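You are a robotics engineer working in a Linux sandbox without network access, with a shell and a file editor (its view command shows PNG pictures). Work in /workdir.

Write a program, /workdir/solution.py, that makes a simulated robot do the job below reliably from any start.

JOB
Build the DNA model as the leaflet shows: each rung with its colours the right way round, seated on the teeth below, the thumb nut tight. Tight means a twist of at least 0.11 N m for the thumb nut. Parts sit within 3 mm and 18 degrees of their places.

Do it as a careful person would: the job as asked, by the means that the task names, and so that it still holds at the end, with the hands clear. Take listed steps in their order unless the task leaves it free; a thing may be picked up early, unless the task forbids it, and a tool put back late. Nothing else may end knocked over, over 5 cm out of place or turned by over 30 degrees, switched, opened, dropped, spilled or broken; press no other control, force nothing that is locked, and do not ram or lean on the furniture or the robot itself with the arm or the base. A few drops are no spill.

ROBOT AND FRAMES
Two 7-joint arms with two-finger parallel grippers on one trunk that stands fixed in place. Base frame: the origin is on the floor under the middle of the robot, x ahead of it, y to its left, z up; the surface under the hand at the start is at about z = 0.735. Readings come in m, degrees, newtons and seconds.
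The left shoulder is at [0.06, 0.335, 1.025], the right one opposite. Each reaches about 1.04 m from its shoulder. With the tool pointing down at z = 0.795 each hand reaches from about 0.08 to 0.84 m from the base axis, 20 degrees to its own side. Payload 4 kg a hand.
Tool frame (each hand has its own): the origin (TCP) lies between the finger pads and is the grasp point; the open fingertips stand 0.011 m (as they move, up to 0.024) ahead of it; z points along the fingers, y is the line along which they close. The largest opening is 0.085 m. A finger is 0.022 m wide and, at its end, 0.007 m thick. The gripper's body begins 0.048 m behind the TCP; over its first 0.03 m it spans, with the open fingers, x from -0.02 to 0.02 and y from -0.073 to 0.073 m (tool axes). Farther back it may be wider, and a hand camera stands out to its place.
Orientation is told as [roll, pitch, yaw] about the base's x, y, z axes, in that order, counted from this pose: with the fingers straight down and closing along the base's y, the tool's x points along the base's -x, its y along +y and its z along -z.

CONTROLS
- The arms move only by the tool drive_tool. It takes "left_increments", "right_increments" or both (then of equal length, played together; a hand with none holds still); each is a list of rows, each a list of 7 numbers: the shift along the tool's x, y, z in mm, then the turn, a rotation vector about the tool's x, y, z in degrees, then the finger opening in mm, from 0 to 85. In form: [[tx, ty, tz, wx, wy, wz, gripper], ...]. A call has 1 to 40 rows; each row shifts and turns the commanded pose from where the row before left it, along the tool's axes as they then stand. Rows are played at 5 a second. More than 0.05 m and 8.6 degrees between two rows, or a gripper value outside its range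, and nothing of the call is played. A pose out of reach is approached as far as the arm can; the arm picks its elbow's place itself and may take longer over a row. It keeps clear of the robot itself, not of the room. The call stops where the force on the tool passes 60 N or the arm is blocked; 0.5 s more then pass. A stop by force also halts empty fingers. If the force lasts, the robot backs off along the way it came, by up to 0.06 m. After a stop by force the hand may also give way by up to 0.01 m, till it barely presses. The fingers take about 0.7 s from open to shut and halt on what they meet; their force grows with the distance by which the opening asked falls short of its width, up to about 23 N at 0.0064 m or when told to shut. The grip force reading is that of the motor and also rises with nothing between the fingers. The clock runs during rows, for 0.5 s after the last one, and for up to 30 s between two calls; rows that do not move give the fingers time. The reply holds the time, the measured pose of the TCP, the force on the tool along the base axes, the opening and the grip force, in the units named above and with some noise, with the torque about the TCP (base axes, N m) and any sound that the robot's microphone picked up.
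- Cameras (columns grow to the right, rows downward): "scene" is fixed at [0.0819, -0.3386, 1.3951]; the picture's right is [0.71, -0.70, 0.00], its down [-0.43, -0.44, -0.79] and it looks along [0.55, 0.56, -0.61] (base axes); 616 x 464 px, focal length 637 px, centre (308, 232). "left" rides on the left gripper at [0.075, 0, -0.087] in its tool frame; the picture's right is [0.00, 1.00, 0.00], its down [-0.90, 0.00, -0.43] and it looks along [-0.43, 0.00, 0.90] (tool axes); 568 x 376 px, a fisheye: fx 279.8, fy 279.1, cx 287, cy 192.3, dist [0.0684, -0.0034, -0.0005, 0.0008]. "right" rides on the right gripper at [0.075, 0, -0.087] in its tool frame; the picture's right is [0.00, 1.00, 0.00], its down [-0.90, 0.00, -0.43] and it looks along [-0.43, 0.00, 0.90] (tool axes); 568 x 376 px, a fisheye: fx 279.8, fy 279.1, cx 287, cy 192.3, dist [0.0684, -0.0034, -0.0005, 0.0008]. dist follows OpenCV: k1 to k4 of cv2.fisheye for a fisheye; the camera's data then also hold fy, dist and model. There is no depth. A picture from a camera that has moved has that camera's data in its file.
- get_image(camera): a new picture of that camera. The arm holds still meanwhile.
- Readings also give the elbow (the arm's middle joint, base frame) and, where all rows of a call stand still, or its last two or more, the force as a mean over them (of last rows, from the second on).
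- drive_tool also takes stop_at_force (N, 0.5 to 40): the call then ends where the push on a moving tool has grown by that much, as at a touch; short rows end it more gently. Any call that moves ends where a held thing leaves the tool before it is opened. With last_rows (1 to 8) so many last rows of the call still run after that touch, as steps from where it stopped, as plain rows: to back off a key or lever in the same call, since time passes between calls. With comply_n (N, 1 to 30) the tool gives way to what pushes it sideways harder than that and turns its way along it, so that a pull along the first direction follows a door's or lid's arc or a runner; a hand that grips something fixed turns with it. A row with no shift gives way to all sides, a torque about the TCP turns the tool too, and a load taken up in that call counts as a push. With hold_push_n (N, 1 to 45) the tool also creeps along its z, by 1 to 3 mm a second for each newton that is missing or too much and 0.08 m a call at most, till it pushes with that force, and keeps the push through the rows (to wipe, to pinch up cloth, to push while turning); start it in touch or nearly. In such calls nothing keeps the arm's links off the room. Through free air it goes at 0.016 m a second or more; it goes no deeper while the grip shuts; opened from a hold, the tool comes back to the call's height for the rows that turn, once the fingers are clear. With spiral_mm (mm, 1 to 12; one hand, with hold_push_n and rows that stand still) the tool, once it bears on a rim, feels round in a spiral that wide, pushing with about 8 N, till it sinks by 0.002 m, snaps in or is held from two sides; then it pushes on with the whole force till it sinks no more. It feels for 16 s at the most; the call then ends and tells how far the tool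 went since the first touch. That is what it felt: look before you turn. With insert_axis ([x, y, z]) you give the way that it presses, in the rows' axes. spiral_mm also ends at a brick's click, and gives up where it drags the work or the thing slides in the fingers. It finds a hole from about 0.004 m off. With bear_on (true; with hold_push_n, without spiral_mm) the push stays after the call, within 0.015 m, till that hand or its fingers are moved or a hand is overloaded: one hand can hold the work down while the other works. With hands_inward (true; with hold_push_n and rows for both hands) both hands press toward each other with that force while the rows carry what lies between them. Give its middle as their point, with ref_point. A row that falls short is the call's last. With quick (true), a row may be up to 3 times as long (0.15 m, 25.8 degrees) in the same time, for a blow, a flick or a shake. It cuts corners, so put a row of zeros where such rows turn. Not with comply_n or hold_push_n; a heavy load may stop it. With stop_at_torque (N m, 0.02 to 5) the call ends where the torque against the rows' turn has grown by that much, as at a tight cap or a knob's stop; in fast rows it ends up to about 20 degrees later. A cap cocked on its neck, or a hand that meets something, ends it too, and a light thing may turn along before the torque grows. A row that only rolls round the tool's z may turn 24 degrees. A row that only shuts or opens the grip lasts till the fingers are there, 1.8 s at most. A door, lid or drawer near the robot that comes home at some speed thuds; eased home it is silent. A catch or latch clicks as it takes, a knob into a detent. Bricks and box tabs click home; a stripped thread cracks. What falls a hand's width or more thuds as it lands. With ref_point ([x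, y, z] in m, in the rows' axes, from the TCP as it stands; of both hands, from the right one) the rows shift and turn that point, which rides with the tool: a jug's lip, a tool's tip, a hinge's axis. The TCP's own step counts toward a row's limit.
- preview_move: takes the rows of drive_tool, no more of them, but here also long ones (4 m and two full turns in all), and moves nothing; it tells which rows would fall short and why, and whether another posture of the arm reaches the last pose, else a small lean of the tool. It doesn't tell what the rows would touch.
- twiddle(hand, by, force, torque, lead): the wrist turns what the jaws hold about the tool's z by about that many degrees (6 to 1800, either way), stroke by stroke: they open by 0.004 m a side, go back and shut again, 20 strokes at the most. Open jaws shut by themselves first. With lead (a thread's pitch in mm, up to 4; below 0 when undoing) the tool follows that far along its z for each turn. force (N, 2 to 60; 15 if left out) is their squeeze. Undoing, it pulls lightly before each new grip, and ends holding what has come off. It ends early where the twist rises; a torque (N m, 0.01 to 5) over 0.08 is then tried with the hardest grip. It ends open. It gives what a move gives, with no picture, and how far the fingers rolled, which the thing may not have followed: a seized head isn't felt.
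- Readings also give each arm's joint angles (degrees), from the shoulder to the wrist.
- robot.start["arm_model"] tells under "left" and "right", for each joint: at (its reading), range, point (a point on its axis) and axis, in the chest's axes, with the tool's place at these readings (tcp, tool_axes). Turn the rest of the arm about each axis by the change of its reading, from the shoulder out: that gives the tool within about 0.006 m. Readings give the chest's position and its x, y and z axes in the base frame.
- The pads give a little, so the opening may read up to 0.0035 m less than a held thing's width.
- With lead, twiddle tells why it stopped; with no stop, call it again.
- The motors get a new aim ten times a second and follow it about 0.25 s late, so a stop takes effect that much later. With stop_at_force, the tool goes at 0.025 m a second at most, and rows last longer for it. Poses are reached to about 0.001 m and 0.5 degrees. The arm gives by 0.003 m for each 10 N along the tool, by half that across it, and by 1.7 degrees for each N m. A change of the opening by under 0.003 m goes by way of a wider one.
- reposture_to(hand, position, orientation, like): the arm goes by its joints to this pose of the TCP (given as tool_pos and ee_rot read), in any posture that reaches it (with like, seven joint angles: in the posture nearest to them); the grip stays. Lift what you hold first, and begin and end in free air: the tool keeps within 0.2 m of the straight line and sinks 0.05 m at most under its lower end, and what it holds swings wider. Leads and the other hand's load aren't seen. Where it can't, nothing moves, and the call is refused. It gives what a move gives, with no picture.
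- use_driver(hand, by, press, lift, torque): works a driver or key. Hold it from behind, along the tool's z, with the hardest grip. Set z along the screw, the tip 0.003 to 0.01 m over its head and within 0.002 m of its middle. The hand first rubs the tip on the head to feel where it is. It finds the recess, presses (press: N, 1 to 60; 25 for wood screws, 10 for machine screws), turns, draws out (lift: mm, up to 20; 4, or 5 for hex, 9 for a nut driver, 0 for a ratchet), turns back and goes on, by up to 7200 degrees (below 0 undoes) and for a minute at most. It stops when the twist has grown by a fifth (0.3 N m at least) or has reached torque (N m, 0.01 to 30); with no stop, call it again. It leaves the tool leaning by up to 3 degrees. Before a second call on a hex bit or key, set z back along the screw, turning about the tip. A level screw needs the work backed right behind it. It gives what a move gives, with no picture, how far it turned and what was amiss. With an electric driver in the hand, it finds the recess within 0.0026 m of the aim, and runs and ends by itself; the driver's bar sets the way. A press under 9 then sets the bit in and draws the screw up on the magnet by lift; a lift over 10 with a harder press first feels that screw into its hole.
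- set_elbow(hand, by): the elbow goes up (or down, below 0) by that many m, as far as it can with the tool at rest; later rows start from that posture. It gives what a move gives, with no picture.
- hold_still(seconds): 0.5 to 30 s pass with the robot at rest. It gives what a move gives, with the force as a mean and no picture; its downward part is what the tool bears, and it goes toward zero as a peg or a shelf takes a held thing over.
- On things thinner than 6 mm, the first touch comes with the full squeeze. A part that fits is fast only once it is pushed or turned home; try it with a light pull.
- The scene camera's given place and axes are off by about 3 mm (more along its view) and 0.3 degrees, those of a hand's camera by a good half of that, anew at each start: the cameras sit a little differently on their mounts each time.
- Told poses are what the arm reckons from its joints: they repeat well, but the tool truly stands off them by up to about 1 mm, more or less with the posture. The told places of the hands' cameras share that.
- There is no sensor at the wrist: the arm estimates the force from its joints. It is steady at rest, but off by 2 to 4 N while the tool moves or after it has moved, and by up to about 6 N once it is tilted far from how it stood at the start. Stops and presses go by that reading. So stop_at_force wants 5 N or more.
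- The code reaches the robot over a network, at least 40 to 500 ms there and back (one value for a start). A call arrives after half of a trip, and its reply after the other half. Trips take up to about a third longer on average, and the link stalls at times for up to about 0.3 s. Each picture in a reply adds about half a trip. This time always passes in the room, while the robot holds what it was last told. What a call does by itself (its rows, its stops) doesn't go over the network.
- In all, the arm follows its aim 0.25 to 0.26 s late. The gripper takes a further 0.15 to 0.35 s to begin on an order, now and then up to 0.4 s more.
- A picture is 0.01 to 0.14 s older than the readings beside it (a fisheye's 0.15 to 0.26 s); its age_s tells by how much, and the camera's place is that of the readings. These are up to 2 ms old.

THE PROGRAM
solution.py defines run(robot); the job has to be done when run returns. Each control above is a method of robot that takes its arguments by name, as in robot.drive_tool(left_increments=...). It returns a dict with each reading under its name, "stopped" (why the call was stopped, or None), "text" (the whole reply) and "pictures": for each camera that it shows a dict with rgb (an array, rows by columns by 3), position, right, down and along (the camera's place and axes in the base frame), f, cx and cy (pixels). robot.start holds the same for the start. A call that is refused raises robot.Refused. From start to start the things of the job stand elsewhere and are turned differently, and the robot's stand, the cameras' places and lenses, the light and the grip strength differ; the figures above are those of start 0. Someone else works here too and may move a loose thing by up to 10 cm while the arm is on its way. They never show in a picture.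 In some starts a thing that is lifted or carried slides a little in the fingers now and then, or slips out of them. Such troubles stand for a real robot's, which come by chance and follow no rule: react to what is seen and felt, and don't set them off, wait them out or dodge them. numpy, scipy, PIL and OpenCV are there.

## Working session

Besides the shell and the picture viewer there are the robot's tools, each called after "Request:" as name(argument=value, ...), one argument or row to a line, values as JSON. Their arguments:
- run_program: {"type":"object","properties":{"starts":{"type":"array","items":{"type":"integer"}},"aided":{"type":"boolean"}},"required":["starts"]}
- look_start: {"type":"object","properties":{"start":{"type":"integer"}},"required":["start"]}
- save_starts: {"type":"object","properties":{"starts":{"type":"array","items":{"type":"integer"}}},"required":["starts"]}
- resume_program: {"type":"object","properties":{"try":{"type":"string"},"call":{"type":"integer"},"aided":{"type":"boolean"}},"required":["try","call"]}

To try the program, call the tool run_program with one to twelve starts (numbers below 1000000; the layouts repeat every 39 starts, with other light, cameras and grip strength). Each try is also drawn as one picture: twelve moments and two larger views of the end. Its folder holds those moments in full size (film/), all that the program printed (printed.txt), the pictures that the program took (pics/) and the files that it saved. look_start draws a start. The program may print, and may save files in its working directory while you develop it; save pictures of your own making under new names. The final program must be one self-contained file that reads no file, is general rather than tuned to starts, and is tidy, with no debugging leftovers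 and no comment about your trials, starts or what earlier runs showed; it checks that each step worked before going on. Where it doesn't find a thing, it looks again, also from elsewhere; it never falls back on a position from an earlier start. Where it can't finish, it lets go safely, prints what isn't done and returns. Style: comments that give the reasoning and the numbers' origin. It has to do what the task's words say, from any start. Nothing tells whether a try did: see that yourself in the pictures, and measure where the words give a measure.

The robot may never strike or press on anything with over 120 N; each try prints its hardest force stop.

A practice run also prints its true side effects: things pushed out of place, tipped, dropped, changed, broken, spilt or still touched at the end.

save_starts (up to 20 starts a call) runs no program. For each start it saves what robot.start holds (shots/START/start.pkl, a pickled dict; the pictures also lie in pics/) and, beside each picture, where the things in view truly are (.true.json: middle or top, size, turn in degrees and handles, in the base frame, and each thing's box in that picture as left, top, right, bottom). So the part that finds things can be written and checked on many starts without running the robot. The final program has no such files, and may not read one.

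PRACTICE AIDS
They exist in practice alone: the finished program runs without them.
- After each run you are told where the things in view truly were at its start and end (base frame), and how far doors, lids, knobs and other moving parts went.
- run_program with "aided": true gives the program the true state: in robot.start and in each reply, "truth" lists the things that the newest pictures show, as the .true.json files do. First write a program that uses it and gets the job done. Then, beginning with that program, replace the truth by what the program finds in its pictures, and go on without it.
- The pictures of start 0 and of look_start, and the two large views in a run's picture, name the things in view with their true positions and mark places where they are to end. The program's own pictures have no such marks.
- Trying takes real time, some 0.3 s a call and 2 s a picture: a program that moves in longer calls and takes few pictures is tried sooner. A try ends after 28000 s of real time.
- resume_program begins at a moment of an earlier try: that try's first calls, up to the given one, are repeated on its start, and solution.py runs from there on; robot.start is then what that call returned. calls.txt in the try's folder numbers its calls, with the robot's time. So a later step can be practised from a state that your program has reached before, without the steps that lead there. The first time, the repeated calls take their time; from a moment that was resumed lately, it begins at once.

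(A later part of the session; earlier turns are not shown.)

Request:
run_program(
  starts=[2,20,21,22,23,26,33,36],
  aided=true,
)

```text
start 2: the program ran to its end; ended at 1952 s after 864 calls; force stops 0; side effects: none; picture: runs/016_start2/film.png
truly, at the start (base frame, m): helix stand middle [0.573, 0.144, 0.842], turned -20.0 degrees; green and red rung middle [0.479, 0.444, 0.761], turned -90.0 degrees; blue and yellow rung middle [0.69, 0.488, 0.747], turned -31.0 degrees; green and red rung middle [0.573, -0.033, 0.761], turned -91.0 degrees; blue and yellow rung middle [0.48, 0.321, 0.761], turned -90.0 degrees; blue and yellow rung middle [0.691, 0.309, 0.748], turned 88.0 degrees; green and red rung middle [0.595, -0.154, 0.753], turned -98.0 degrees; blue and yellow rung middle [0.564, 0.445, 0.761], turned -90.0 degrees; green and red rung middle [0.441, -0.013, 0.748], turned -1.0 degrees; green and red rung middle [0.658, -0.035, 0.761], turned -91.0 degrees; blue and yellow rung middle [0.565, 0.321, 0.761], turned -90.0 degrees; green and red rung middle [0.407, -0.105, 0.746], turned -121.0 degrees; thumb nut middle [0.693, -0.165, 0.747], turned 2.0 degrees; rung board middle [0.571, -0.095, 0.747], turned -91.0 degrees; rung board middle [0.564, 0.383, 0.747], turned -90.0 degrees; folded blue t-shirt middle [0.576, -0.417, 0.766], turned -89.0 degrees
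truly, at the end (base frame, m): helix stand middle [0.573, 0.144, 0.842], turned -20.0 degrees; green and red rung middle [0.573, 0.144, 0.777], turned -20.0 degrees; blue and yellow rung middle [0.312, 0.202, 0.746], turned -81.0 degrees; green and red rung middle [0.573, -0.033, 0.761], turned -91.0 degrees; blue and yellow rung middle [0.572, 0.144, 0.792], turned 15.0 degrees; blue and yellow rung middle [0.691, 0.309, 0.748], turned 88.0 degrees; green and red rung middle [0.595, -0.154, 0.753], turned -98.0 degrees; blue and yellow rung middle [0.572, 0.144, 0.822], turned -95.0 degrees; green and red rung middle [0.441, -0.013, 0.748], turned -1.0 degrees; green and red rung middle [0.572, 0.144, 0.807], turned -130.0 degrees; blue and yellow rung middle [0.572, 0.144, 0.837], turned -60.0 degrees; green and red rung middle [0.572, 0.144, 0.852], turned 155.0 degrees; thumb nut middle [0.693, -0.165, 0.747], turned 2.0 degrees; folded blue t-shirt middle [0.576, -0.417, 0.766], turned -89.0 degrees; folded green t-shirt middle [0.578, -0.413, 0.745], turned -91.0 degrees; rung board middle [0.564, 0.383, 0.747], turned -89.0 degrees
Not done: 6 of 11 rungs are on and the nut is not tight, because the right arm was stopped on its way up: stopped in row 1 (right hand): the held thing left the tool; the commanded pose is now the measured one.

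start 20: the program ran to its end; ended at 3563 s after 1679 calls; force stops 0; side effects: none; picture: runs/016_start20/film.png
truly, at the start (base frame, m): helix stand middle [0.721, 0.036, 0.842], turned -59.0 degrees; green and red rung middle [0.54, 0.332, 0.761], turned -90.0 degrees; blue and yellow rung middle [0.709, 0.411, 0.748], turned 46.0 degrees; green and red rung middle [0.625, -0.128, 0.761], turned -90.0 degrees; blue and yellow rung middle [0.488, 0.21, 0.746], turned -74.0 degrees; blue and yellow rung middle [0.791, 0.202, 0.745], turned 48.0 degrees; green and red rung middle [0.625, -0.252, 0.761], turned -90.0 degrees; blue and yellow rung middle [0.607, 0.379, 0.753], turned -118.0 degrees; green and red rung middle [0.488, -0.109, 0.748], turned 173.0 degrees; green and red rung middle [0.73, -0.125, 0.754], turned -26.0 degrees; blue and yellow rung middle [0.625, 0.208, 0.761], turned -90.0 degrees; green and red rung middle [0.501, -0.304, 0.751], turned -150.0 degrees; thumb nut middle [0.727, -0.289, 0.75], turned -138.0 degrees; folded blue t-shirt middle [0.626, -0.517, 0.766], turned -89.0 degrees; folded green t-shirt middle [0.629, -0.513, 0.745], turned -91.0 degrees; rung board middle [0.625, -0.19, 0.747], turned -90.0 degrees
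truly, at the end (base frame, m): helix stand middle [0.68, 0.051, 0.842], turned -59.0 degrees; green and red rung middle [0.68, 0.051, 0.777], turned -58.0 degrees; blue and yellow rung middle [0.68, 0.051, 0.836], turned -100.0 degrees; green and red rung middle [0.68, 0.051, 0.851], turned 115.0 degrees; blue and yellow rung middle [0.68, 0.051, 0.911], turned -109.0 degrees; blue and yellow rung middle [0.68, 0.051, 0.866], turned 149.0 degrees; green and red rung middle [0.68, 0.051, 0.896], turned 37.0 degrees; blue and yellow rung middle [0.68, 0.051, 0.821], turned -135.0 degrees; green and red rung middle [0.68, 0.051, 0.806], turned -169.0 degrees; green and red rung middle [0.68, 0.051, 0.926], turned -75.0 degrees; blue and yellow rung middle [0.68, 0.051, 0.791], turned -23.0 degrees; green and red rung middle [0.68, 0.051, 0.881], turned 3.0 degrees; thumb nut middle [0.358, -0.1, 0.742], turned -75.0 degrees; folded blue t-shirt middle [0.626, -0.517, 0.766], turned -89.0 degrees; folded green t-shirt middle [0.629, -0.513, 0.745], turned -91.0 degrees
Not done: 11 of 11 rungs are on and the nut is not tight, because the left arm cannot reach [0.68 0.05 1.01].

start 21: the program ran to its end; ended at 2623 s after 1280 calls; force stops 0; side effects: none; picture: runs/016_start21/film.png
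truly, at the start (base frame, m): helix stand middle [0.478, 0.251, 0.842], turned 156.0 degrees; green and red rung middle [0.46, 0.543, 0.752], turned -179.0 degrees; blue and yellow rung middle [0.656, 0.611, 0.746], turned -159.0 degrees; green and red rung middle [0.575, 0.072, 0.761], turned -90.0 degrees; blue and yellow rung middle [0.49, 0.408, 0.761], turned -90.0 degrees; blue and yellow rung middle [0.66, 0.408, 0.761], turned -90.0 degrees; green and red rung middle [0.575, -0.052, 0.761], turned -90.0 degrees; blue and yellow rung middle [0.575, 0.532, 0.761], turned -90.0 degrees; green and red rung middle [0.49, 0.072, 0.761], turned -90.0 degrees; green and red rung middle [0.728, 0.09, 0.745], turned -59.0 degrees; blue and yellow rung middle [0.575, 0.408, 0.761], turned -90.0 degrees; green and red rung middle [0.49, -0.052, 0.761], turned -90.0 degrees; thumb nut middle [0.71, -0.076, 0.742], turned -43.0 degrees; rung board middle [0.575, 0.01, 0.747], turned -90.0 degrees; folded blue t-shirt middle [0.575, -0.317, 0.766], turned -89.0 degrees; folded green t-shirt middle [0.578, -0.313, 0.745], turned -91.0 degrees
truly, at the end (base frame, m): helix stand middle [0.521, 0.252, 0.842], turned 157.0 degrees; green and red rung middle [0.521, 0.252, 0.881], turned -141.0 degrees; blue and yellow rung middle [0.521, 0.252, 0.911], turned 108.0 degrees; green and red rung middle [0.521, 0.252, 0.777], turned 157.0 degrees; blue and yellow rung middle [0.521, 0.252, 0.821], turned 81.0 degrees; blue and yellow rung middle [0.521, 0.252, 0.836], turned 116.0 degrees; green and red rung middle [0.521, 0.252, 0.851], turned -30.0 degrees; blue and yellow rung middle [0.521, 0.252, 0.866], turned 4.0 degrees; green and red rung middle [0.521, 0.252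, 0.806], turned 46.0 degrees; green and red rung middle [0.52, 0.252, 0.896], turned -106.0 degrees; blue and yellow rung middle [0.521, 0.252, 0.791], turned -168.0 degrees; green and red rung middle [0.318, 0.443, 0.746], turned -4.0 degrees; thumb nut middle [0.71, -0.076, 0.742], turned -43.0 degrees; folded blue t-shirt middle [0.575, -0.317, 0.766], turned -89.0 degrees; rung board middle [0.575, 0.47, 0.747], turned -90.0 degrees; folded green t-shirt middle [0.578, -0.313, 0.745], turned -91.0 degrees
Not done: 10 of 11 rungs are on and the nut is not tight, because the left arm was stopped: stopped in row 10 (left hand): the held thing left the tool; the commanded pose is now the measured one.

start 22: the program ran to its end; ended at 2149 s after 1065 calls; force stops 0; side effects: none; picture: runs/016_start22/film.png
truly, at the start (base frame, m): helix stand middle [0.422, 0.141, 0.842], turned -44.0 degrees; green and red rung middle [0.49, 0.432, 0.761], turned -90.0 degrees; blue and yellow rung middle [0.659, 0.499, 0.748], turned -61.0 degrees; green and red rung middle [0.591, -0.039, 0.761], turned -90.0 degrees; blue and yellow rung middle [0.49, 0.308, 0.761], turned -90.0 degrees; blue and yellow rung middle [0.73, 0.301, 0.745], turned 102.0 degrees; green and red rung middle [0.607, -0.157, 0.756], turned 106.0 degrees; blue and yellow rung middle [0.575, 0.432, 0.761], turned -90.0 degrees; green and red rung middle [0.506, -0.039, 0.761], turned -90.0 degrees; green and red rung middle [0.676, -0.04, 0.761], turned -90.0 degrees; blue and yellow rung middle [0.575, 0.308, 0.761], turned -90.0 degrees; green and red rung middle [0.509, -0.188, 0.753], turned -47.0 degrees; thumb nut middle [0.676, -0.164, 0.758], turned -90.0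 degrees; rung board middle [0.575, 0.37, 0.747], turned -90.0 degrees; rung board middle [0.591, -0.101, 0.747], turned -90.0 degrees; folded blue t-shirt middle [0.575, -0.417, 0.766], turned -89.0 degrees
truly, at the end (base frame, m): helix stand middle [0.422, 0.141, 0.842], turned -44.0 degrees; green and red rung middle [0.421, 0.141, 0.881], turned 17.0 degrees; blue and yellow rung middle [0.319, 0.392, 0.746], turned -1.0 degrees; green and red rung middle [0.422, 0.141, 0.806], turned -155.0 degrees; blue and yellow rung middle [0.422, 0.141, 0.821], turned -120.0 degrees; blue and yellow rung middle [0.422, 0.141, 0.866], turned 163.0 degrees; green and red rung middle [0.607, -0.157, 0.756], turned 106.0 degrees; blue and yellow rung middle [0.421, 0.141, 0.791], turned -10.0 degrees; green and red rung middle [0.422, 0.141, 0.896], turned 51.0 degrees; green and red rung middle [0.421, 0.141, 0.776], turned -44.0 degrees; blue and yellow rung middle [0.422, 0.142, 0.836], turned -86.0 degrees; green and red rung middle [0.422, 0.142, 0.851], turned 128.0 degrees; thumb nut middle [0.676, -0.163, 0.758], turned -90.0 degrees; folded blue t-shirt middle [0.575, -0.417, 0.766], turned -89.0 degrees; folded green t-shirt middle [0.578, -0.413, 0.745], turned -91.0 degrees; rung board middle [0.575, 0.37, 0.747], turned -90.0 degrees
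Not done: 9 of 11 rungs are on and the nut is not tight, because the fingers closed on nothing.

start 23: the program ran to its end; ended at 2485 s after 1172 calls; force stops 0; side effects: none; picture: runs/016_start23/film.png
truly, at the start (base frame, m): helix stand middle [0.726, 0.238, 0.842], turned 124.0 degrees; green and red rung middle [0.522, 0.553, 0.753], turned -99.0 degrees; blue and yellow rung middle [0.701, 0.632, 0.745], turned 131.0 degrees; green and red rung middle [0.628, 0.059, 0.761], turned -90.0 degrees; blue and yellow rung middle [0.54, 0.408, 0.761], turned -90.0 degrees; blue and yellow rung middle [0.71, 0.408, 0.761], turned -90.0 degrees; green and red rung middle [0.67, -0.068, 0.753], turned -90.0 degrees; blue and yellow rung middle [0.625, 0.532, 0.761], turned -90.0 degrees; green and red rung middle [0.445, 0.097, 0.745], turned -144.0 degrees; green and red rung middle [0.713, 0.059, 0.761], turned -90.0 degrees; blue and yellow rung middle [0.625, 0.408, 0.761], turned -90.0 degrees; green and red rung middle [0.499, -0.088, 0.748], turned 134.0 degrees; thumb nut middle [0.713, -0.065, 0.758], turned -90.0 degrees; folded blue t-shirt middle [0.626, -0.317, 0.766], turned -89.0 degrees; folded green t-shirt middle [0.628, -0.313, 0.745], turned -91.0 degrees; rung board middle [0.628, -0.003, 0.747], turned -90.0 degrees
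truly, at the end (base frame, m): helix stand middle [0.684, 0.254, 0.842], turned 121.0 degrees; green and red rung middle [0.684, 0.254, 0.807], turned 10.0 degrees; blue and yellow rung middle [0.684, 0.254, 0.911], turned 70.0 degrees; green and red rung middle [0.684, 0.254, 0.851], turned -67.0 degrees; blue and yellow rung middle [0.684, 0.254, 0.792], turned 156.0 degrees; blue and yellow rung middle [0.684, 0.254, 0.866], turned -33.0 degrees; green and red rung middle [0.684, 0.254, 0.896], turned -144.0 degrees; blue and yellow rung middle [0.684, 0.254, 0.836], turned 79.0 degrees; green and red rung middle [0.684, 0.254, 0.777], turned 122.0 degrees; green and red rung middle [0.684, 0.254, 0.926], turned 104.0 degrees; blue and yellow rung middle [0.684, 0.254, 0.822], turned 45.0 degrees; green and red rung middle [0.684, 0.254, 0.881], turned -178.0 degrees; thumb nut middle [0.684, 0.254, 0.943], turned 43.0 degrees; folded blue t-shirt middle [0.626, -0.317, 0.766], turned -89.0 degrees; rung board middle [0.625, 0.47, 0.747], turned -90.0 degrees

start 26: the program ran to its end; ended at 1529 s after 693 calls; force stops 0; side effects: none; picture: runs/016_start26/film.png
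truly, at the start (base frame, m): helix stand middle [0.627, 0.132, 0.842], turned 167.0 degrees; green and red rung middle [0.488, 0.426, 0.761], turned -91.0 degrees; blue and yellow rung middle [0.642, 0.504, 0.748], turned -139.0 degrees; green and red rung middle [0.575, -0.028, 0.761], turned -90.0 degrees; blue and yellow rung middle [0.486, 0.302, 0.761], turned -91.0 degrees; blue and yellow rung middle [0.656, 0.3, 0.761], turned -91.0 degrees; green and red rung middle [0.625, -0.145, 0.753], turned 34.0 degrees; blue and yellow rung middle [0.566, 0.48, 0.752], turned -67.0 degrees; green and red rung middle [0.49, -0.028, 0.761], turned -90.0 degrees; green and red rung middle [0.66, -0.028, 0.761], turned -90.0 degrees; blue and yellow rung middle [0.571, 0.301, 0.761], turned -91.0 degrees; green and red rung middle [0.49, -0.152, 0.761], turned -90.0 degrees; thumb nut middle [0.712, -0.176, 0.742], turned -154.0 degrees; rung board middle [0.572, 0.363, 0.747], turned -91.0 degrees; folded blue t-shirt middle [0.576, -0.417, 0.766], turned -89.0 degrees; rung board middle [0.575, -0.09, 0.747], turned -90.0 degrees
truly, at the end (base frame, m): helix stand middle [0.627, 0.132, 0.842], turned 167.0 degrees; green and red rung middle [0.627, 0.132, 0.777], turned 167.0 degrees; blue and yellow rung middle [0.282, 0.454, 0.745], turned -28.0 degrees; green and red rung middle [0.575, -0.028, 0.761], turned -90.0 degrees; blue and yellow rung middle [0.627, 0.132, 0.792], turned -158.0 degrees; blue and yellow rung middle [0.656, 0.299, 0.761], turned -91.0 degrees; green and red rung middle [0.625, -0.145, 0.753], turned 33.0 degrees; blue and yellow rung middle [0.566, 0.48, 0.752], turned -67.0 degrees; green and red rung middle [0.49, -0.028, 0.761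], turned -90.0 degrees; green and red rung middle [0.66, -0.028, 0.761], turned -90.0 degrees; blue and yellow rung middle [0.627, 0.132, 0.822], turned 90.0 degrees; green and red rung middle [0.627, 0.132, 0.807], turned 56.0 degrees; thumb nut middle [0.712, -0.176, 0.742], turned -154.0 degrees; folded blue t-shirt middle [0.576, -0.417, 0.766], turned -89.0 degrees; folded green t-shirt middle [0.578, -0.413, 0.745], turned -91.0 degrees; rung board middle [0.572, 0.363, 0.747], turned -91.0 degrees
Not done: 4 of 11 rungs are on and the nut is not tight, because the left arm was stopped on its way up: stopped in row 2 (left hand): the held thing left the tool; the commanded pose is now the measured one.

start 33: the program ran to its end; ended at 2506 s after 1196 calls; force stops 0; side effects: none; picture: runs/016_start33/film.png
truly, at the start (base frame, m): helix stand middle [0.551, 0.037, 0.842], turned -58.0 degrees; green and red rung middle [0.562, 0.354, 0.753], turned -32.0 degrees; blue and yellow rung middle [0.758, 0.393, 0.753], turned -5.0 degrees; green and red rung middle [0.675, -0.128, 0.761], turned -90.0 degrees; blue and yellow rung middle [0.575, 0.235, 0.761], turned -94.0 degrees; blue and yellow rung middle [0.744, 0.222, 0.761], turned -94.0 degrees; green and red rung middle [0.675, -0.252, 0.761], turned -90.0 degrees; blue and yellow rung middle [0.669, 0.352, 0.761], turned -94.0 degrees; green and red rung middle [0.59, -0.128, 0.761], turned -90.0 degrees; green and red rung middle [0.76, -0.128, 0.761], turned -90.0 degrees; blue and yellow rung middle [0.66, 0.229, 0.761], turned -94.0 degrees; green and red rung middle [0.57, -0.262, 0.753], turned 65.0 degrees; thumb nut middle [0.827, -0.32, 0.742], turned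 152.0 degrees; rung board middle [0.665, 0.291, 0.747], turned -94.0 degrees; rung board middle [0.675, -0.19, 0.747], turned -90.0 degrees; folded blue t-shirt middle [0.676, -0.517, 0.766], turned -89.0 degrees
truly, at the end (base frame, m): helix stand middle [0.552, 0.037, 0.842], turned -58.0 degrees; green and red rung middle [0.552, 0.037, 0.881], turned 4.0 degrees; blue and yellow rung middle [0.551, 0.036, 0.866], turned 150.0 degrees; green and red rung middle [0.551, 0.037, 0.777], turned -57.0 degrees; blue and yellow rung middle [0.552, 0.037, 0.791], turned -23.0 degrees; blue and yellow rung middle [0.745, 0.221, 0.761], turned -94.0 degrees; green and red rung middle [0.552, 0.037, 0.806], turned -168.0 degrees; blue and yellow rung middle [0.552, 0.037, 0.821], turned -134.0 degrees; green and red rung middle [0.552, 0.037, 0.896], turned 38.0 degrees; green and red rung middle [0.76, -0.128, 0.761], turned -90.0 degrees; blue and yellow rung middle [0.552, 0.037, 0.836], turned -99.0 degrees; green and red rung middle [0.552, 0.037, 0.851], turned 116.0 degrees; thumb nut middle [0.827, -0.32, 0.742], turned 152.0 degrees
Not done: 9 of 11 rungs are on and the nut is not tight, because no hand can get at the next part.

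start 36: the program ran to its end; ended at 2428 s after 950 calls; force stops 0; side effects: none; picture: runs/016_start36/film.png
truly, at the start (base frame, m): helix stand middle [0.71, 0.072, 0.842], turned -18.0 degrees; green and red rung middle [0.54, 0.382, 0.761], turned -90.0 degrees; blue and yellow rung middle [0.71, 0.382, 0.761], turned -90.0 degrees; green and red rung middle [0.625, -0.078, 0.761], turned -90.0 degrees; blue and yellow rung middle [0.54, 0.258, 0.761], turned -90.0 degrees; blue and yellow rung middle [0.71, 0.258, 0.761], turned -90.0 degrees; green and red rung middle [0.625, -0.202, 0.761], turned -90.0 degrees; blue and yellow rung middle [0.625, 0.382, 0.761], turned -90.0 degrees; green and red rung middle [0.54, -0.078, 0.761], turned -90.0 degrees; green and red rung middle [0.71, -0.078, 0.761], turned -90.0 degrees; blue and yellow rung middle [0.625, 0.258, 0.761], turned -90.0 degrees; green and red rung middle [0.538, -0.242, 0.753], turned 51.0 degrees; thumb nut middle [0.71, -0.202, 0.758], turned -90.0 degrees; folded blue t-shirt middle [0.626, -0.467, 0.766], turned -89.0 degrees; folded green t-shirt middle [0.628, -0.463, 0.745], turned -91.0 degrees; rung board middle [0.625, -0.14, 0.747], turned -90.0 degrees
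truly, at the end (base frame, m): helix stand middle [0.623, 0.07, 0.842], turned -23.0 degrees; green and red rung middle [0.623, 0.07, 0.776], turned -23.0 degrees; blue and yellow rung middle [0.623, 0.07, 0.866], turned -176.0 degrees; green and red rung middle [0.623, 0.07, 0.896], turned 72.0 degrees; blue and yellow rung middle [0.623, 0.07, 0.821], turned -100.0 degrees; blue and yellow rung middle [0.623, 0.07, 0.911], turned -74.0 degrees; green and red rung middle [0.623, 0.07, 0.806], turned -134.0 degrees; blue and yellow rung middle [0.623, 0.07, 0.836], turned -65.0 degrees; green and red rung middle [0.623, 0.07, 0.851], turned 149.0 degrees; green and red rung middle [0.623, 0.07, 0.926], turned -39.0 degrees; blue and yellow rung middle [0.623, 0.07, 0.791], turned 11.0 degrees; green and red rung middle [0.623, 0.07, 0.881], turned 38.0 degrees; thumb nut middle [0.623, 0.07, 0.943], turned -90.0 degrees; folded blue t-shirt middle [0.626, -0.467, 0.766], turned -89.0 degrees; folded green t-shirt middle [0.628, -0.463, 0.745], turned -91.0 degrees
```

```bash
cd /workdir && ls && wc -l src/*.py && ls runs | tail -30
```

```text
col.py
dev.py
ds.py
ed.py
hb.py
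kin.py
leaf.py
lib0.py
loc.py
mk.py
mkres.py
pics
runs
shots
sol_v1.py
solution.py
src
start0
t1.py
t2.py
t3.py
t4.py
t5.py
t6.py
truth.py
v
vis.py
  151 src/a_geom.py
  123 src/b_models.py
  138 src/c_view.py
   81 src/collect1.py
  310 src/d_scene.py
   22 src/dbg.py
  200 src/e_hand.py
  180 src/f_plan.py
  488 src/g_job.py
   18 src/v0.py
   23 src/xprev.py
    5 src/xres.py
 1739 total
005_start0
006_start0
007_start3
007_start34
008_start0
008_start2
008_start39
008_start78
009_start1
009_start12
009_start2
009_start22
009_start26
009_start5
010_start0
011_start0
012_start0
012_start1
012_start11
013_start1
014_start11
015_start11
016_start2
016_start20
016_start21
016_start22
016_start23
016_start26
016_start33
016_start36
```

```bash
cd /workdir && cat src/a_geom.py src/b_models.py src/c_view.py
```

```text
from collections import namedtuple
from contextlib import suppress
from copy import copy
from functools import lru_cache
from itertools import product

import cv2
import numpy as np
from scipy.ndimage import gaussian_filter, gaussian_filter1d
from scipy.spatial import ConvexHull
from scipy.spatial.transform import Rotation

# ---------------------------------------------------------------- geometry
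# Lengths are in metres and angles in degrees.

X, Y, UP = np.eye(3)


def unit(v):
    return v / (np.linalg.norm(v, axis=-1, keepdims=True) + 1e-12)


def wrap(angle, period=360.0):
    return (angle + period / 2) % period - period / 2


def turn(axis, angle):
    return Rotation.from_rotvec(np.radians(angle) * axis).as_matrix()


def bearing(v):
    return np.degrees(np.arctan2(v[1], v[0]))


def angle_between(a, b):
    return np.degrees(np.arccos(np.clip(unit(a) @ unit(b), -1, 1)))


class Pose:
    """A frame: its origin p and its axes, the columns of R."""

    def __init__(self, p=(0, 0, 0), R=np.eye(3)):
        self.p, self.R = np.array(p, float), np.array(R, float)

    def __matmul__(self, other):
        return Pose(self.apply(other.p), self.R @ other.R)

    def apply(self, points):
        return np.asarray(points) @ self.R.T + self.p

    def inverse(self):
        return Pose(-self.p @ self.R, self.R.T)

    def shifted(self, by):
        return Pose(self.p + by, self.R)

    def at_height(self, z):
        return Pose([self.p[0], self.p[1], z], self.R)

    @property
    def heading(self):
        return bearing(self.R[:, 0])

    @property
    def tilt(self):
        return angle_between(self.R[:, 2], UP)


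def level(p, heading=0.0):
    return Pose(p, turn(UP, heading))


# A model is a list of convex parts: the hull of some corners, or a ball of
# that radius round one corner. A part hides those of its own or a lower
# layer. One with no colour only hides; its own outline is not looked for.
Part = namedtuple("Part", "corners colour layer radius", defaults=(0, 0.0))


def box(x, y, z):
    return np.array(list(product(x, y, z)), float)


def disc(radius, *heights, sides=48):
    a = np.linspace(0, 2 * np.pi, sides, endpoint=False)
    return np.vstack([np.c_[radius * np.cos(a), radius * np.sin(a), np.full(sides, z)] for z in heights])


def placed(parts, pose, **changes):
    return [part._replace(corners=pose.apply(part.corners), **changes) for part in parts]


def surface(parts, spacing=0.003):
    """Points spread over the parts' faces."""
    points = []
    for part in parts:
        corners = part.corners + part.radius * unit(box(*[np.linspace(-1, 1, 4)] * 3)) if part.radius else part.corners
        for a, b, c in corners[ConvexHull(corners, qhull_options="QJ").simplices]:
            ticks = np.linspace(0, 1, int(np.linalg.norm([b - a, c - a, c - b], axis=1).max() / spacing) + 2)
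            u, v = [t.reshape(-1, 1) for t in np.meshgrid(ticks, ticks)]
            points.append(a + u * (b - a + v * (c - b)))
    points = np.vstack(points)
    return points[np.unique(np.round(points / spacing), axis=0, return_index=True)[1]]


def frame_along(direction):
    """Axes whose z is the given direction."""
    z = unit(direction)
    x = unit(np.cross(z, np.eye(3)[np.argmin(np.abs(z))]))
    return np.c_[x, np.cross(z, x), z]


def silhouette(part, eye):
    """The part's outline from the eye: its edges' starts, ends and outward normals."""
    corners = part.corners
    ray = corners.mean(0) - eye
    axes = frame_along(ray)
    if part.radius:
        s = min(part.radius / np.linalg.norm(ray), 0.9)
        corners = eye + ray * (1 - s * s) + disc(part.radius * np.sqrt(1 - s * s), 0) @ axes.T
    local = (corners - eye) @ axes
    flat = 1000 * local[:, :2] / np.maximum(local[:, 2:], 1e-3)
    starts = corners[cv2.convexHull(flat.astype(np.float32), returnPoints=False)[:, 0]]
    ends = np.roll(starts, -1, 0)
    normals = unit(np.cross(starts - eye, ends - eye))
    return starts, ends, -normals * np.sign(normals @ ray)[:, None]


def along_edges(starts, ends, spacing):
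    """Evenly spread points on a closed chain of edges, and the edge that each lies on."""
    lengths = np.linalg.norm(ends - starts, axis=1)
    total = np.cumsum(lengths)
    s = np.linspace(0, total[-1], int(np.clip(total[-1] / spacing, 12, 240)), endpoint=False)
    edge = np.searchsorted(total, s, side="right")
    share = (total[edge] - s) / lengths[edge]
    return ends[edge] + (starts - ends)[edge] * share[:, None], edge


def outline(parts, eye, pixel):
    """Yields the unhidden outline of each coloured part: colour, points, normals."""
    cones = [silhouette(part, eye) for part in parts]
    for i, (part, (starts, ends, normals)) in enumerate(zip(parts, cones)):
        if part.colour is None:
            continue
        points, edge = along_edges(starts, ends, 3 * pixel * np.linalg.norm(starts - eye, axis=1).min())
        rays = unit(points - eye)
        free = np.ones(len(points), bool)
        for j, other in enumerate(parts):
            if j != i and other.layer >= part.layer:
                free &= (rays @ cones[j][2].T).max(1) > 1.5 * pixel
        if free.any():
            yield part.colour, points[free], normals[edge[free]]


# ---------------------------------------------------------------- the things

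TABLE = 0.735
BALL_AT, BALL_R = 0.042, 0.0091
HUB_R, HUB_UNDER, HUB_OVER = 0.011, 0.0095, 0.0055
PARTNER = dict(red="green", green="red", yellow="blue", blue="yellow")


TWIST = 34.3
PITCH = HUB_UNDER + HUB_OVER
BASE_R, BASE_H, SEAT_H, ROD_R, ROD_H = 0.065, 0.019, 0.032, 0.0039, 0.2135
NUT_R, NUT_H = 0.0145, 0.0144
TEETH = Part(box((-0.0105, 0.0105), (-0.003, 0.003), (HUB_OVER, 0.0095)) @ turn(UP, 90 + TWIST).T, None)


def rung_parts(colour):
    """A rung about its middle, with that colour's end on +x and its teeth on +z."""
    parts = [Part(disc(HUB_R, -HUB_UNDER, HUB_OVER), "white"), TEETH]
    for side, paint in ((1, colour), (-1, PARTNER[colour])):
        parts.append(Part(np.array([side * BALL_AT * X]), paint, radius=BALL_R))
        parts.append(Part(box((side * 0.009, side * 0.036), (-0.0055, 0.0055), (-0.0042, 0.0042)), paint))
    return parts


def rod_part(start, layer):
    return Part(np.vstack([disc(ROD_R, start, ROD_H - 0.001), disc(ROD_R - 0.001, ROD_H)]), "any", layer)


STAND_PARTS = [Part(np.vstack([disc(BASE_R - 0.0003, 0, BASE_H - 0.0035), disc(BASE_R - 0.0038, BASE_H)]), "black", -3),
               Part(box((-0.0285, 0.0285), (-0.0484, -0.0236), [BASE_H]), "white", -2),
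               Part(disc(HUB_R, BASE_H, SEAT_H), "white", -1)]
NUT_PARTS = [Part(disc(NUT_R, -NUT_H / 2, NUT_H / 2), "black")]

SEQUENCE = ("red", "yellow", "green", "blue", "blue", "red", "yellow", "green", "green", "yellow", "red")


def seat(step):
    """Where the rung of that step belongs on the stand; its +x end has the leaflet's colour."""
    return level([0, 0, SEAT_H + step * PITCH + HUB_UNDER], step * TWIST)


def model_parts(built):
    """The stand with so many rungs on it."""
    parts = STAND_PARTS + [rod_part(SEAT_H + built * PITCH, built)]
    for step in range(built):
        parts += placed(rung_parts(SEQUENCE[step]), seat(step), layer=step)
    return parts


@lru_cache(None)
def model_points(built):
    return surface(model_parts(built), 0.006)


BOARD_HALF, BOARD_H = 0.115, 0.008
PEGS = box((-0.062, 0.062), (-0.085, 0, 0.085), [0])
BOARD_POINTS = np.vstack([box(*[np.linspace(-BOARD_HALF, BOARD_HALF, 58)] * 2, [BOARD_H])] + [
    peg + surface([Part(disc(0.007, BOARD_H, 0.016, sides=12), None), Part(disc(0.003, 0.016, 0.025, sides=8), None)])
    for peg in PEGS])
RUNG_POINTS, NUT_POINTS = surface(rung_parts("red")), surface(NUT_PARTS)

CAMERA = Pose([0.075, 0, -0.087], turn(Y, -25.47) @ turn(UP, 90))


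def tip_ahead(opening):
    """The fingers swing on links: their tips stand 0.024 ahead of the TCP shut, 0.011 open."""
    return np.interp(opening, (0.0, 0.022, 0.04, 0.06, 0.085), (0.0243, 0.024, 0.0225, 0.0192, 0.011))


def pad_parts(opening):
    """The two pads as the hand's camera sees them, with their rounded corners."""
    faces, tip = opening / 2 + np.array([0.0004, 0.007]), tip_ahead(opening) + 0.0008
    return [Part(np.vstack([box((-0.011, 0.011), side * faces, (tip - 0.0375, tip - 0.0032)),
                            box((-0.0078, 0.0078), side * faces, [tip])]), "black") for side in (1, -1)]


def jaw_parts(opening):
    """The pads, fingers, links and palm in the tool's frame."""
    w, tip = opening / 2, tip_ahead(opening)
    knuckle = np.interp(opening, (0.02, 0.085), (0.066, 0.075))
    finger = np.vstack([box((-0.0075, 0.0075), (w + 0.007, w + 0.008), [tip - 0.001]),
                        box((-0.0085, 0.0085), (w + 0.007, w + 0.015), (tip - 0.016, tip - 0.04))])
    link = np.vstack([box((-0.0185, 0.0185), (w + 0.001, w + 0.014), (tip - 0.04, tip - 0.05)),
                      box((-0.0195, 0.0195), (0.005, 0.025), [-0.075])])
    lever = np.vstack([box((-0.012, 0.012), (w + 0.005, w + 0.034), (tip - 0.046, tip - 0.056)),
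                       box((-0.012, 0.012), (knuckle - 0.015, knuckle), (-0.068, -0.09))])
    shapes = [corners * (1, side, 1) for corners in (finger, link, lever) for side in (1, -1)]
    shapes.append(box((-0.016, 0.016), (-0.03, 0.03), (-0.098, -0.05)))
    return [Part(corners, None) for corners in shapes + [pad.corners for pad in pad_parts(opening)]]


# Behind the jaws: the camera on its bracket, a box opposite it, a second housing, and the wrist.
WRIST_SHAPES = [np.vstack([box((0.065, 0.097), (-0.016, 0.016), (-0.116, -0.082)), box([0.04], (-0.01, 0.01), [-0.12])]),
                box((-0.056, -0.03), (-0.02, 0.02), (-0.12, -0.081)),
                box((0, 0.08), (-0.048, 0.048), (-0.175, -0.133)),
                box((-0.02, 0.02), (-0.043, 0.043), (-0.1, -0.07)),
                disc(0.043, -0.098, -0.2, sides=8),
                disc(0.055, -0.2, -0.37, sides=8)]


@lru_cache(None)
def hand_hulls(opening):
    return [ConvexHull(corners) for corners in [part.corners for part in jaw_parts(opening)] + WRIST_SHAPES]


def clearance(tools, opening, obstacles, enough=0.03):
    """The least gap between the hand, at any of these poses, and the obstacles; counted up to enough."""
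    gap = enough
    for tool in tools:
        local = tool.inverse().apply(obstacles)
        local = local[np.abs(local[:, 1]) < 0.08 + enough]
        local = local[(np.abs(local[:, 0] - 0.02) < 0.08 + enough) & (local[:, 2] < 0.025 + enough)]
        for hull in hand_hulls(opening):
            near = local[((local > hull.min_bound - gap) & (local < hull.max_bound + gap)).all(1)]
            if len(near):
                gap = min(gap, (near @ hull.equations[:, :3].T + hull.equations[:, 3]).max(1).min())
    return gap


def lowest_point(tool, opening):
    return min(tool.apply(hull.points)[:, 2].min() for hull in hand_hulls(opening))


# ---------------------------------------------------------------- pictures

# Shares of red and blue in a pixel, after the picture has been divided by the
# colour of the table's wood; that takes out the lamp and the camera's cast.
HUES = dict(red=(0.60, 0.205), green=(0.18, 0.31), blue=(0.13, 0.62), yellow=(0.47, 0.11),
            white=(0.30, 0.37), board=(0.263, 0.415), wood=(0.335, 0.33))


def likeness(rgb, colour):
    """How well pixels fit a named colour, from 0 to 1."""
    light = rgb.mean(-1)
    if colour == "any":
        return np.ones_like(light)
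    hue = rgb[..., ::2] / (3 * light[..., None] + 1e-3)
    off = hue - np.float32(HUES["white"])
    if colour == "black":
        return np.clip((0.72 - light) / 0.25, 0, 1) * np.clip((0.14 - np.linalg.norm(off, axis=-1)) / 0.04, 0, 1)
    if colour in ("white", "board", "wood"):
        width = 0.055 if colour == "white" else 0.025
        miss = np.linalg.norm(hue - np.float32(HUES[colour]), axis=-1) / width
        return np.exp(-miss ** 4) * np.clip((light - (0.4 if colour != "board" else 0.2)) / 0.15, 0, 1)
    # Gloss and blur move a paint's hue along the line towards white.
    line = np.float32(HUES[colour]) - np.float32(HUES["white"])
    depth = off @ line / (line @ line)
    aside = np.linalg.norm(off - depth[..., None] * line, axis=-1)
    return np.clip((depth - 0.35) / 0.3, 0, 1) * np.exp(-(aside / 0.06) ** 4) * np.clip(light / 0.06 - 1, 0, 1)


class View:
    """A fisheye picture of a hand's camera, with the hand itself masked out."""

    def __init__(self, picture, opening, mount_error=(0, 0, 0), wood=(1, 1, 1)):
        self.lens = picture
        u, _, vt = np.linalg.svd(np.array([picture["right"], picture["down"], picture["along"]]))
        self.axes = u @ vt
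        self.tool = tool = Pose(picture["position"], self.axes.T) @ CAMERA.inverse()
        self.eye = np.array(picture["position"]) + tool.R @ mount_error
        self.pixel = 1 / picture["f"]
        self.rgb = np.asarray(picture["rgb"], np.float32) / np.float32(wood)
        self.clear = np.ones(self.rgb.shape[:2], np.uint8)
        self.clear[[0, 1, -2, -1]] = self.clear[:, [0, 1, -2, -1]] = 0
        if opening is not None:
            self.hide(placed(jaw_parts(opening), tool))

    def riding(self):
        """The same picture placed in the tool's frame, for what the hand holds."""
        view = copy(self)
        view.eye, view.axes = self.tool.inverse().apply(self.eye), self.axes @ self.tool.R
        return view

    def hide(self, parts):
        for part in parts:
            starts, ends, _ = silhouette(part, self.eye)
            points = along_edges(starts, ends, 0.001)[0]
            cv2.fillPoly(self.clear, [np.round(self.project(points)).astype(np.int32)], 0)

    def project(self, points):
        lens = self.lens
        q = (points - self.eye) @ self.axes.T
        r = np.hypot(q[..., 0], q[..., 1]) + 1e-12
        t = np.minimum(np.arctan2(r, q[..., 2]), 1.5)
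        scale = t * np.polyval([*lens["dist"][::-1], 1], t * t) / r
        return np.stack([lens["cx"] + lens["f"] * scale * q[..., 0],
                         lens["cy"] + lens["fy"] * scale * q[..., 1]], -1).astype(np.float32)

    def sample(self, points):
        """Colours at a 2-D array of points, and which of them the camera can see."""
        uv = self.project(points)
        return (cv2.remap(self.rgb, uv, None, cv2.INTER_LINEAR),
                cv2.remap(self.clear, uv, None, cv2.INTER_NEAREST) > 0)


def find_edges(view, colour, points, normals, reach):
    """Where that colour ends along each normal: offsets in pixels, and how clear each edge is.

    Points that the camera cannot see get a clearness of -1.
    """
    steps = np.arange(-reach - 3, reach + 3.1, 0.5)
    size = view.pixel * np.linalg.norm(points - view.eye, axis=1)
    rgb, seen = view.sample(points[:, None] + (normals * size[:, None])[:, None] * steps[:, None])
    slope = np.linalg.norm(gaussian_filter1d(rgb, 1.5, axis=1, order=1), axis=-1)
    like = likeness(rgb, colour)
    # Columns 6..-6 are the places searched; the colour is judged 2.5 pixels to either side.
    here, before, after = slope[:, 6:-6], slope[:, 5:-7], slope[:, 7:-5]
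    score = like[:, 1:-11] * here / (here + 0.03) * (here >= before) * (here > after)
    if colour != "any":
        score *= 1 - 0.8 * like[:, 11:-1]
    score *= seen[:, 1:-11] & seen[:, 11:-1]
    best = np.argmax(score / (1 + 0.5 * (steps[6:-6] / reach) ** 2), axis=1)
    at = np.arange(len(points)), best
    peak = 0.25 * (after[at] - before[at]) / np.maximum(2 * here[at] - before[at] - after[at], 1e-6)
    middle = len(steps) // 2
    visible = seen[:, middle - 5] & seen[:, middle + 5]
    return steps[6:-6][best] + np.clip(peak, -0.25, 0.25), np.where(visible, score[at], -1.0)


def fit(views, parts, pose, freedom, others=(), reaches=(10, 7, 4, 3, 2, 2)):
    """Moves a model till its outline lies on the edges in all views.

    freedom tells how far it may be off: three shifts and three turns in its
    own axes. others are parts in the base frame that can hide it. Returns the
    pose and the share of the outline that was found where it should be.
    """
    prior = 1 / np.maximum(np.r_[freedom[:3], np.radians(freedom[3:])], 1e-7) ** 2
    moved = np.zeros(6)
    for reach in reaches:
        rows, offsets, clear = [], [], []
        for view in views:
            for colour, points, normals in outline(placed(parts, pose) + list(others), view.eye, view.pixel):
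                offset, clearness = find_edges(view, colour, points, normals, reach)
                size = view.pixel * np.linalg.norm(points - view.eye, axis=1, keepdims=True)
                row = np.c_[normals @ pose.R, np.cross(points - pose.p, normals) @ pose.R] / size
                keep = clearness >= 0
                rows.append(row[keep])
                offsets.append(offset[keep])
                clear.append(clearness[keep])
        if sum(map(len, rows)) < 15:
            return pose, 0.0
        rows, offsets, clear = np.vstack(rows), np.concatenate(offsets), np.concatenate(clear)
        step = np.zeros(6)
        for spread in np.geomspace(reach, max(0.5, reach / 6), 5):
            # Neighbouring points share their errors, so each counts for only a quarter.
            weight = 0.25 * clear / (1 + ((offsets - rows @ step) / spread) ** 2) ** 2
            step = np.linalg.solve(rows.T @ (rows * weight[:, None]) + np.diag(prior),
                                   rows.T @ (weight * offsets) - prior * moved)
        pose = pose @ Pose(step[:3], Rotation.from_rotvec(step[3:]).as_matrix())
        moved += step
    return pose, float(np.mean((np.abs(offsets - rows @ step) < 1.2) & (clear > 0.1)))


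def mount_error(picture, opening, wood):
    """How far the camera sits off its told place, from where it sees its own pads."""
    parts = pad_parts(opening) + jaw_parts(opening)[:-2]
    view = View(picture, None, wood=wood)
    pads, _ = fit([view], parts, view.tool, (0.003, 0.003, 0.003, 0, 0, 0))
    return (view.tool.p - pads.p) @ view.tool.R
```

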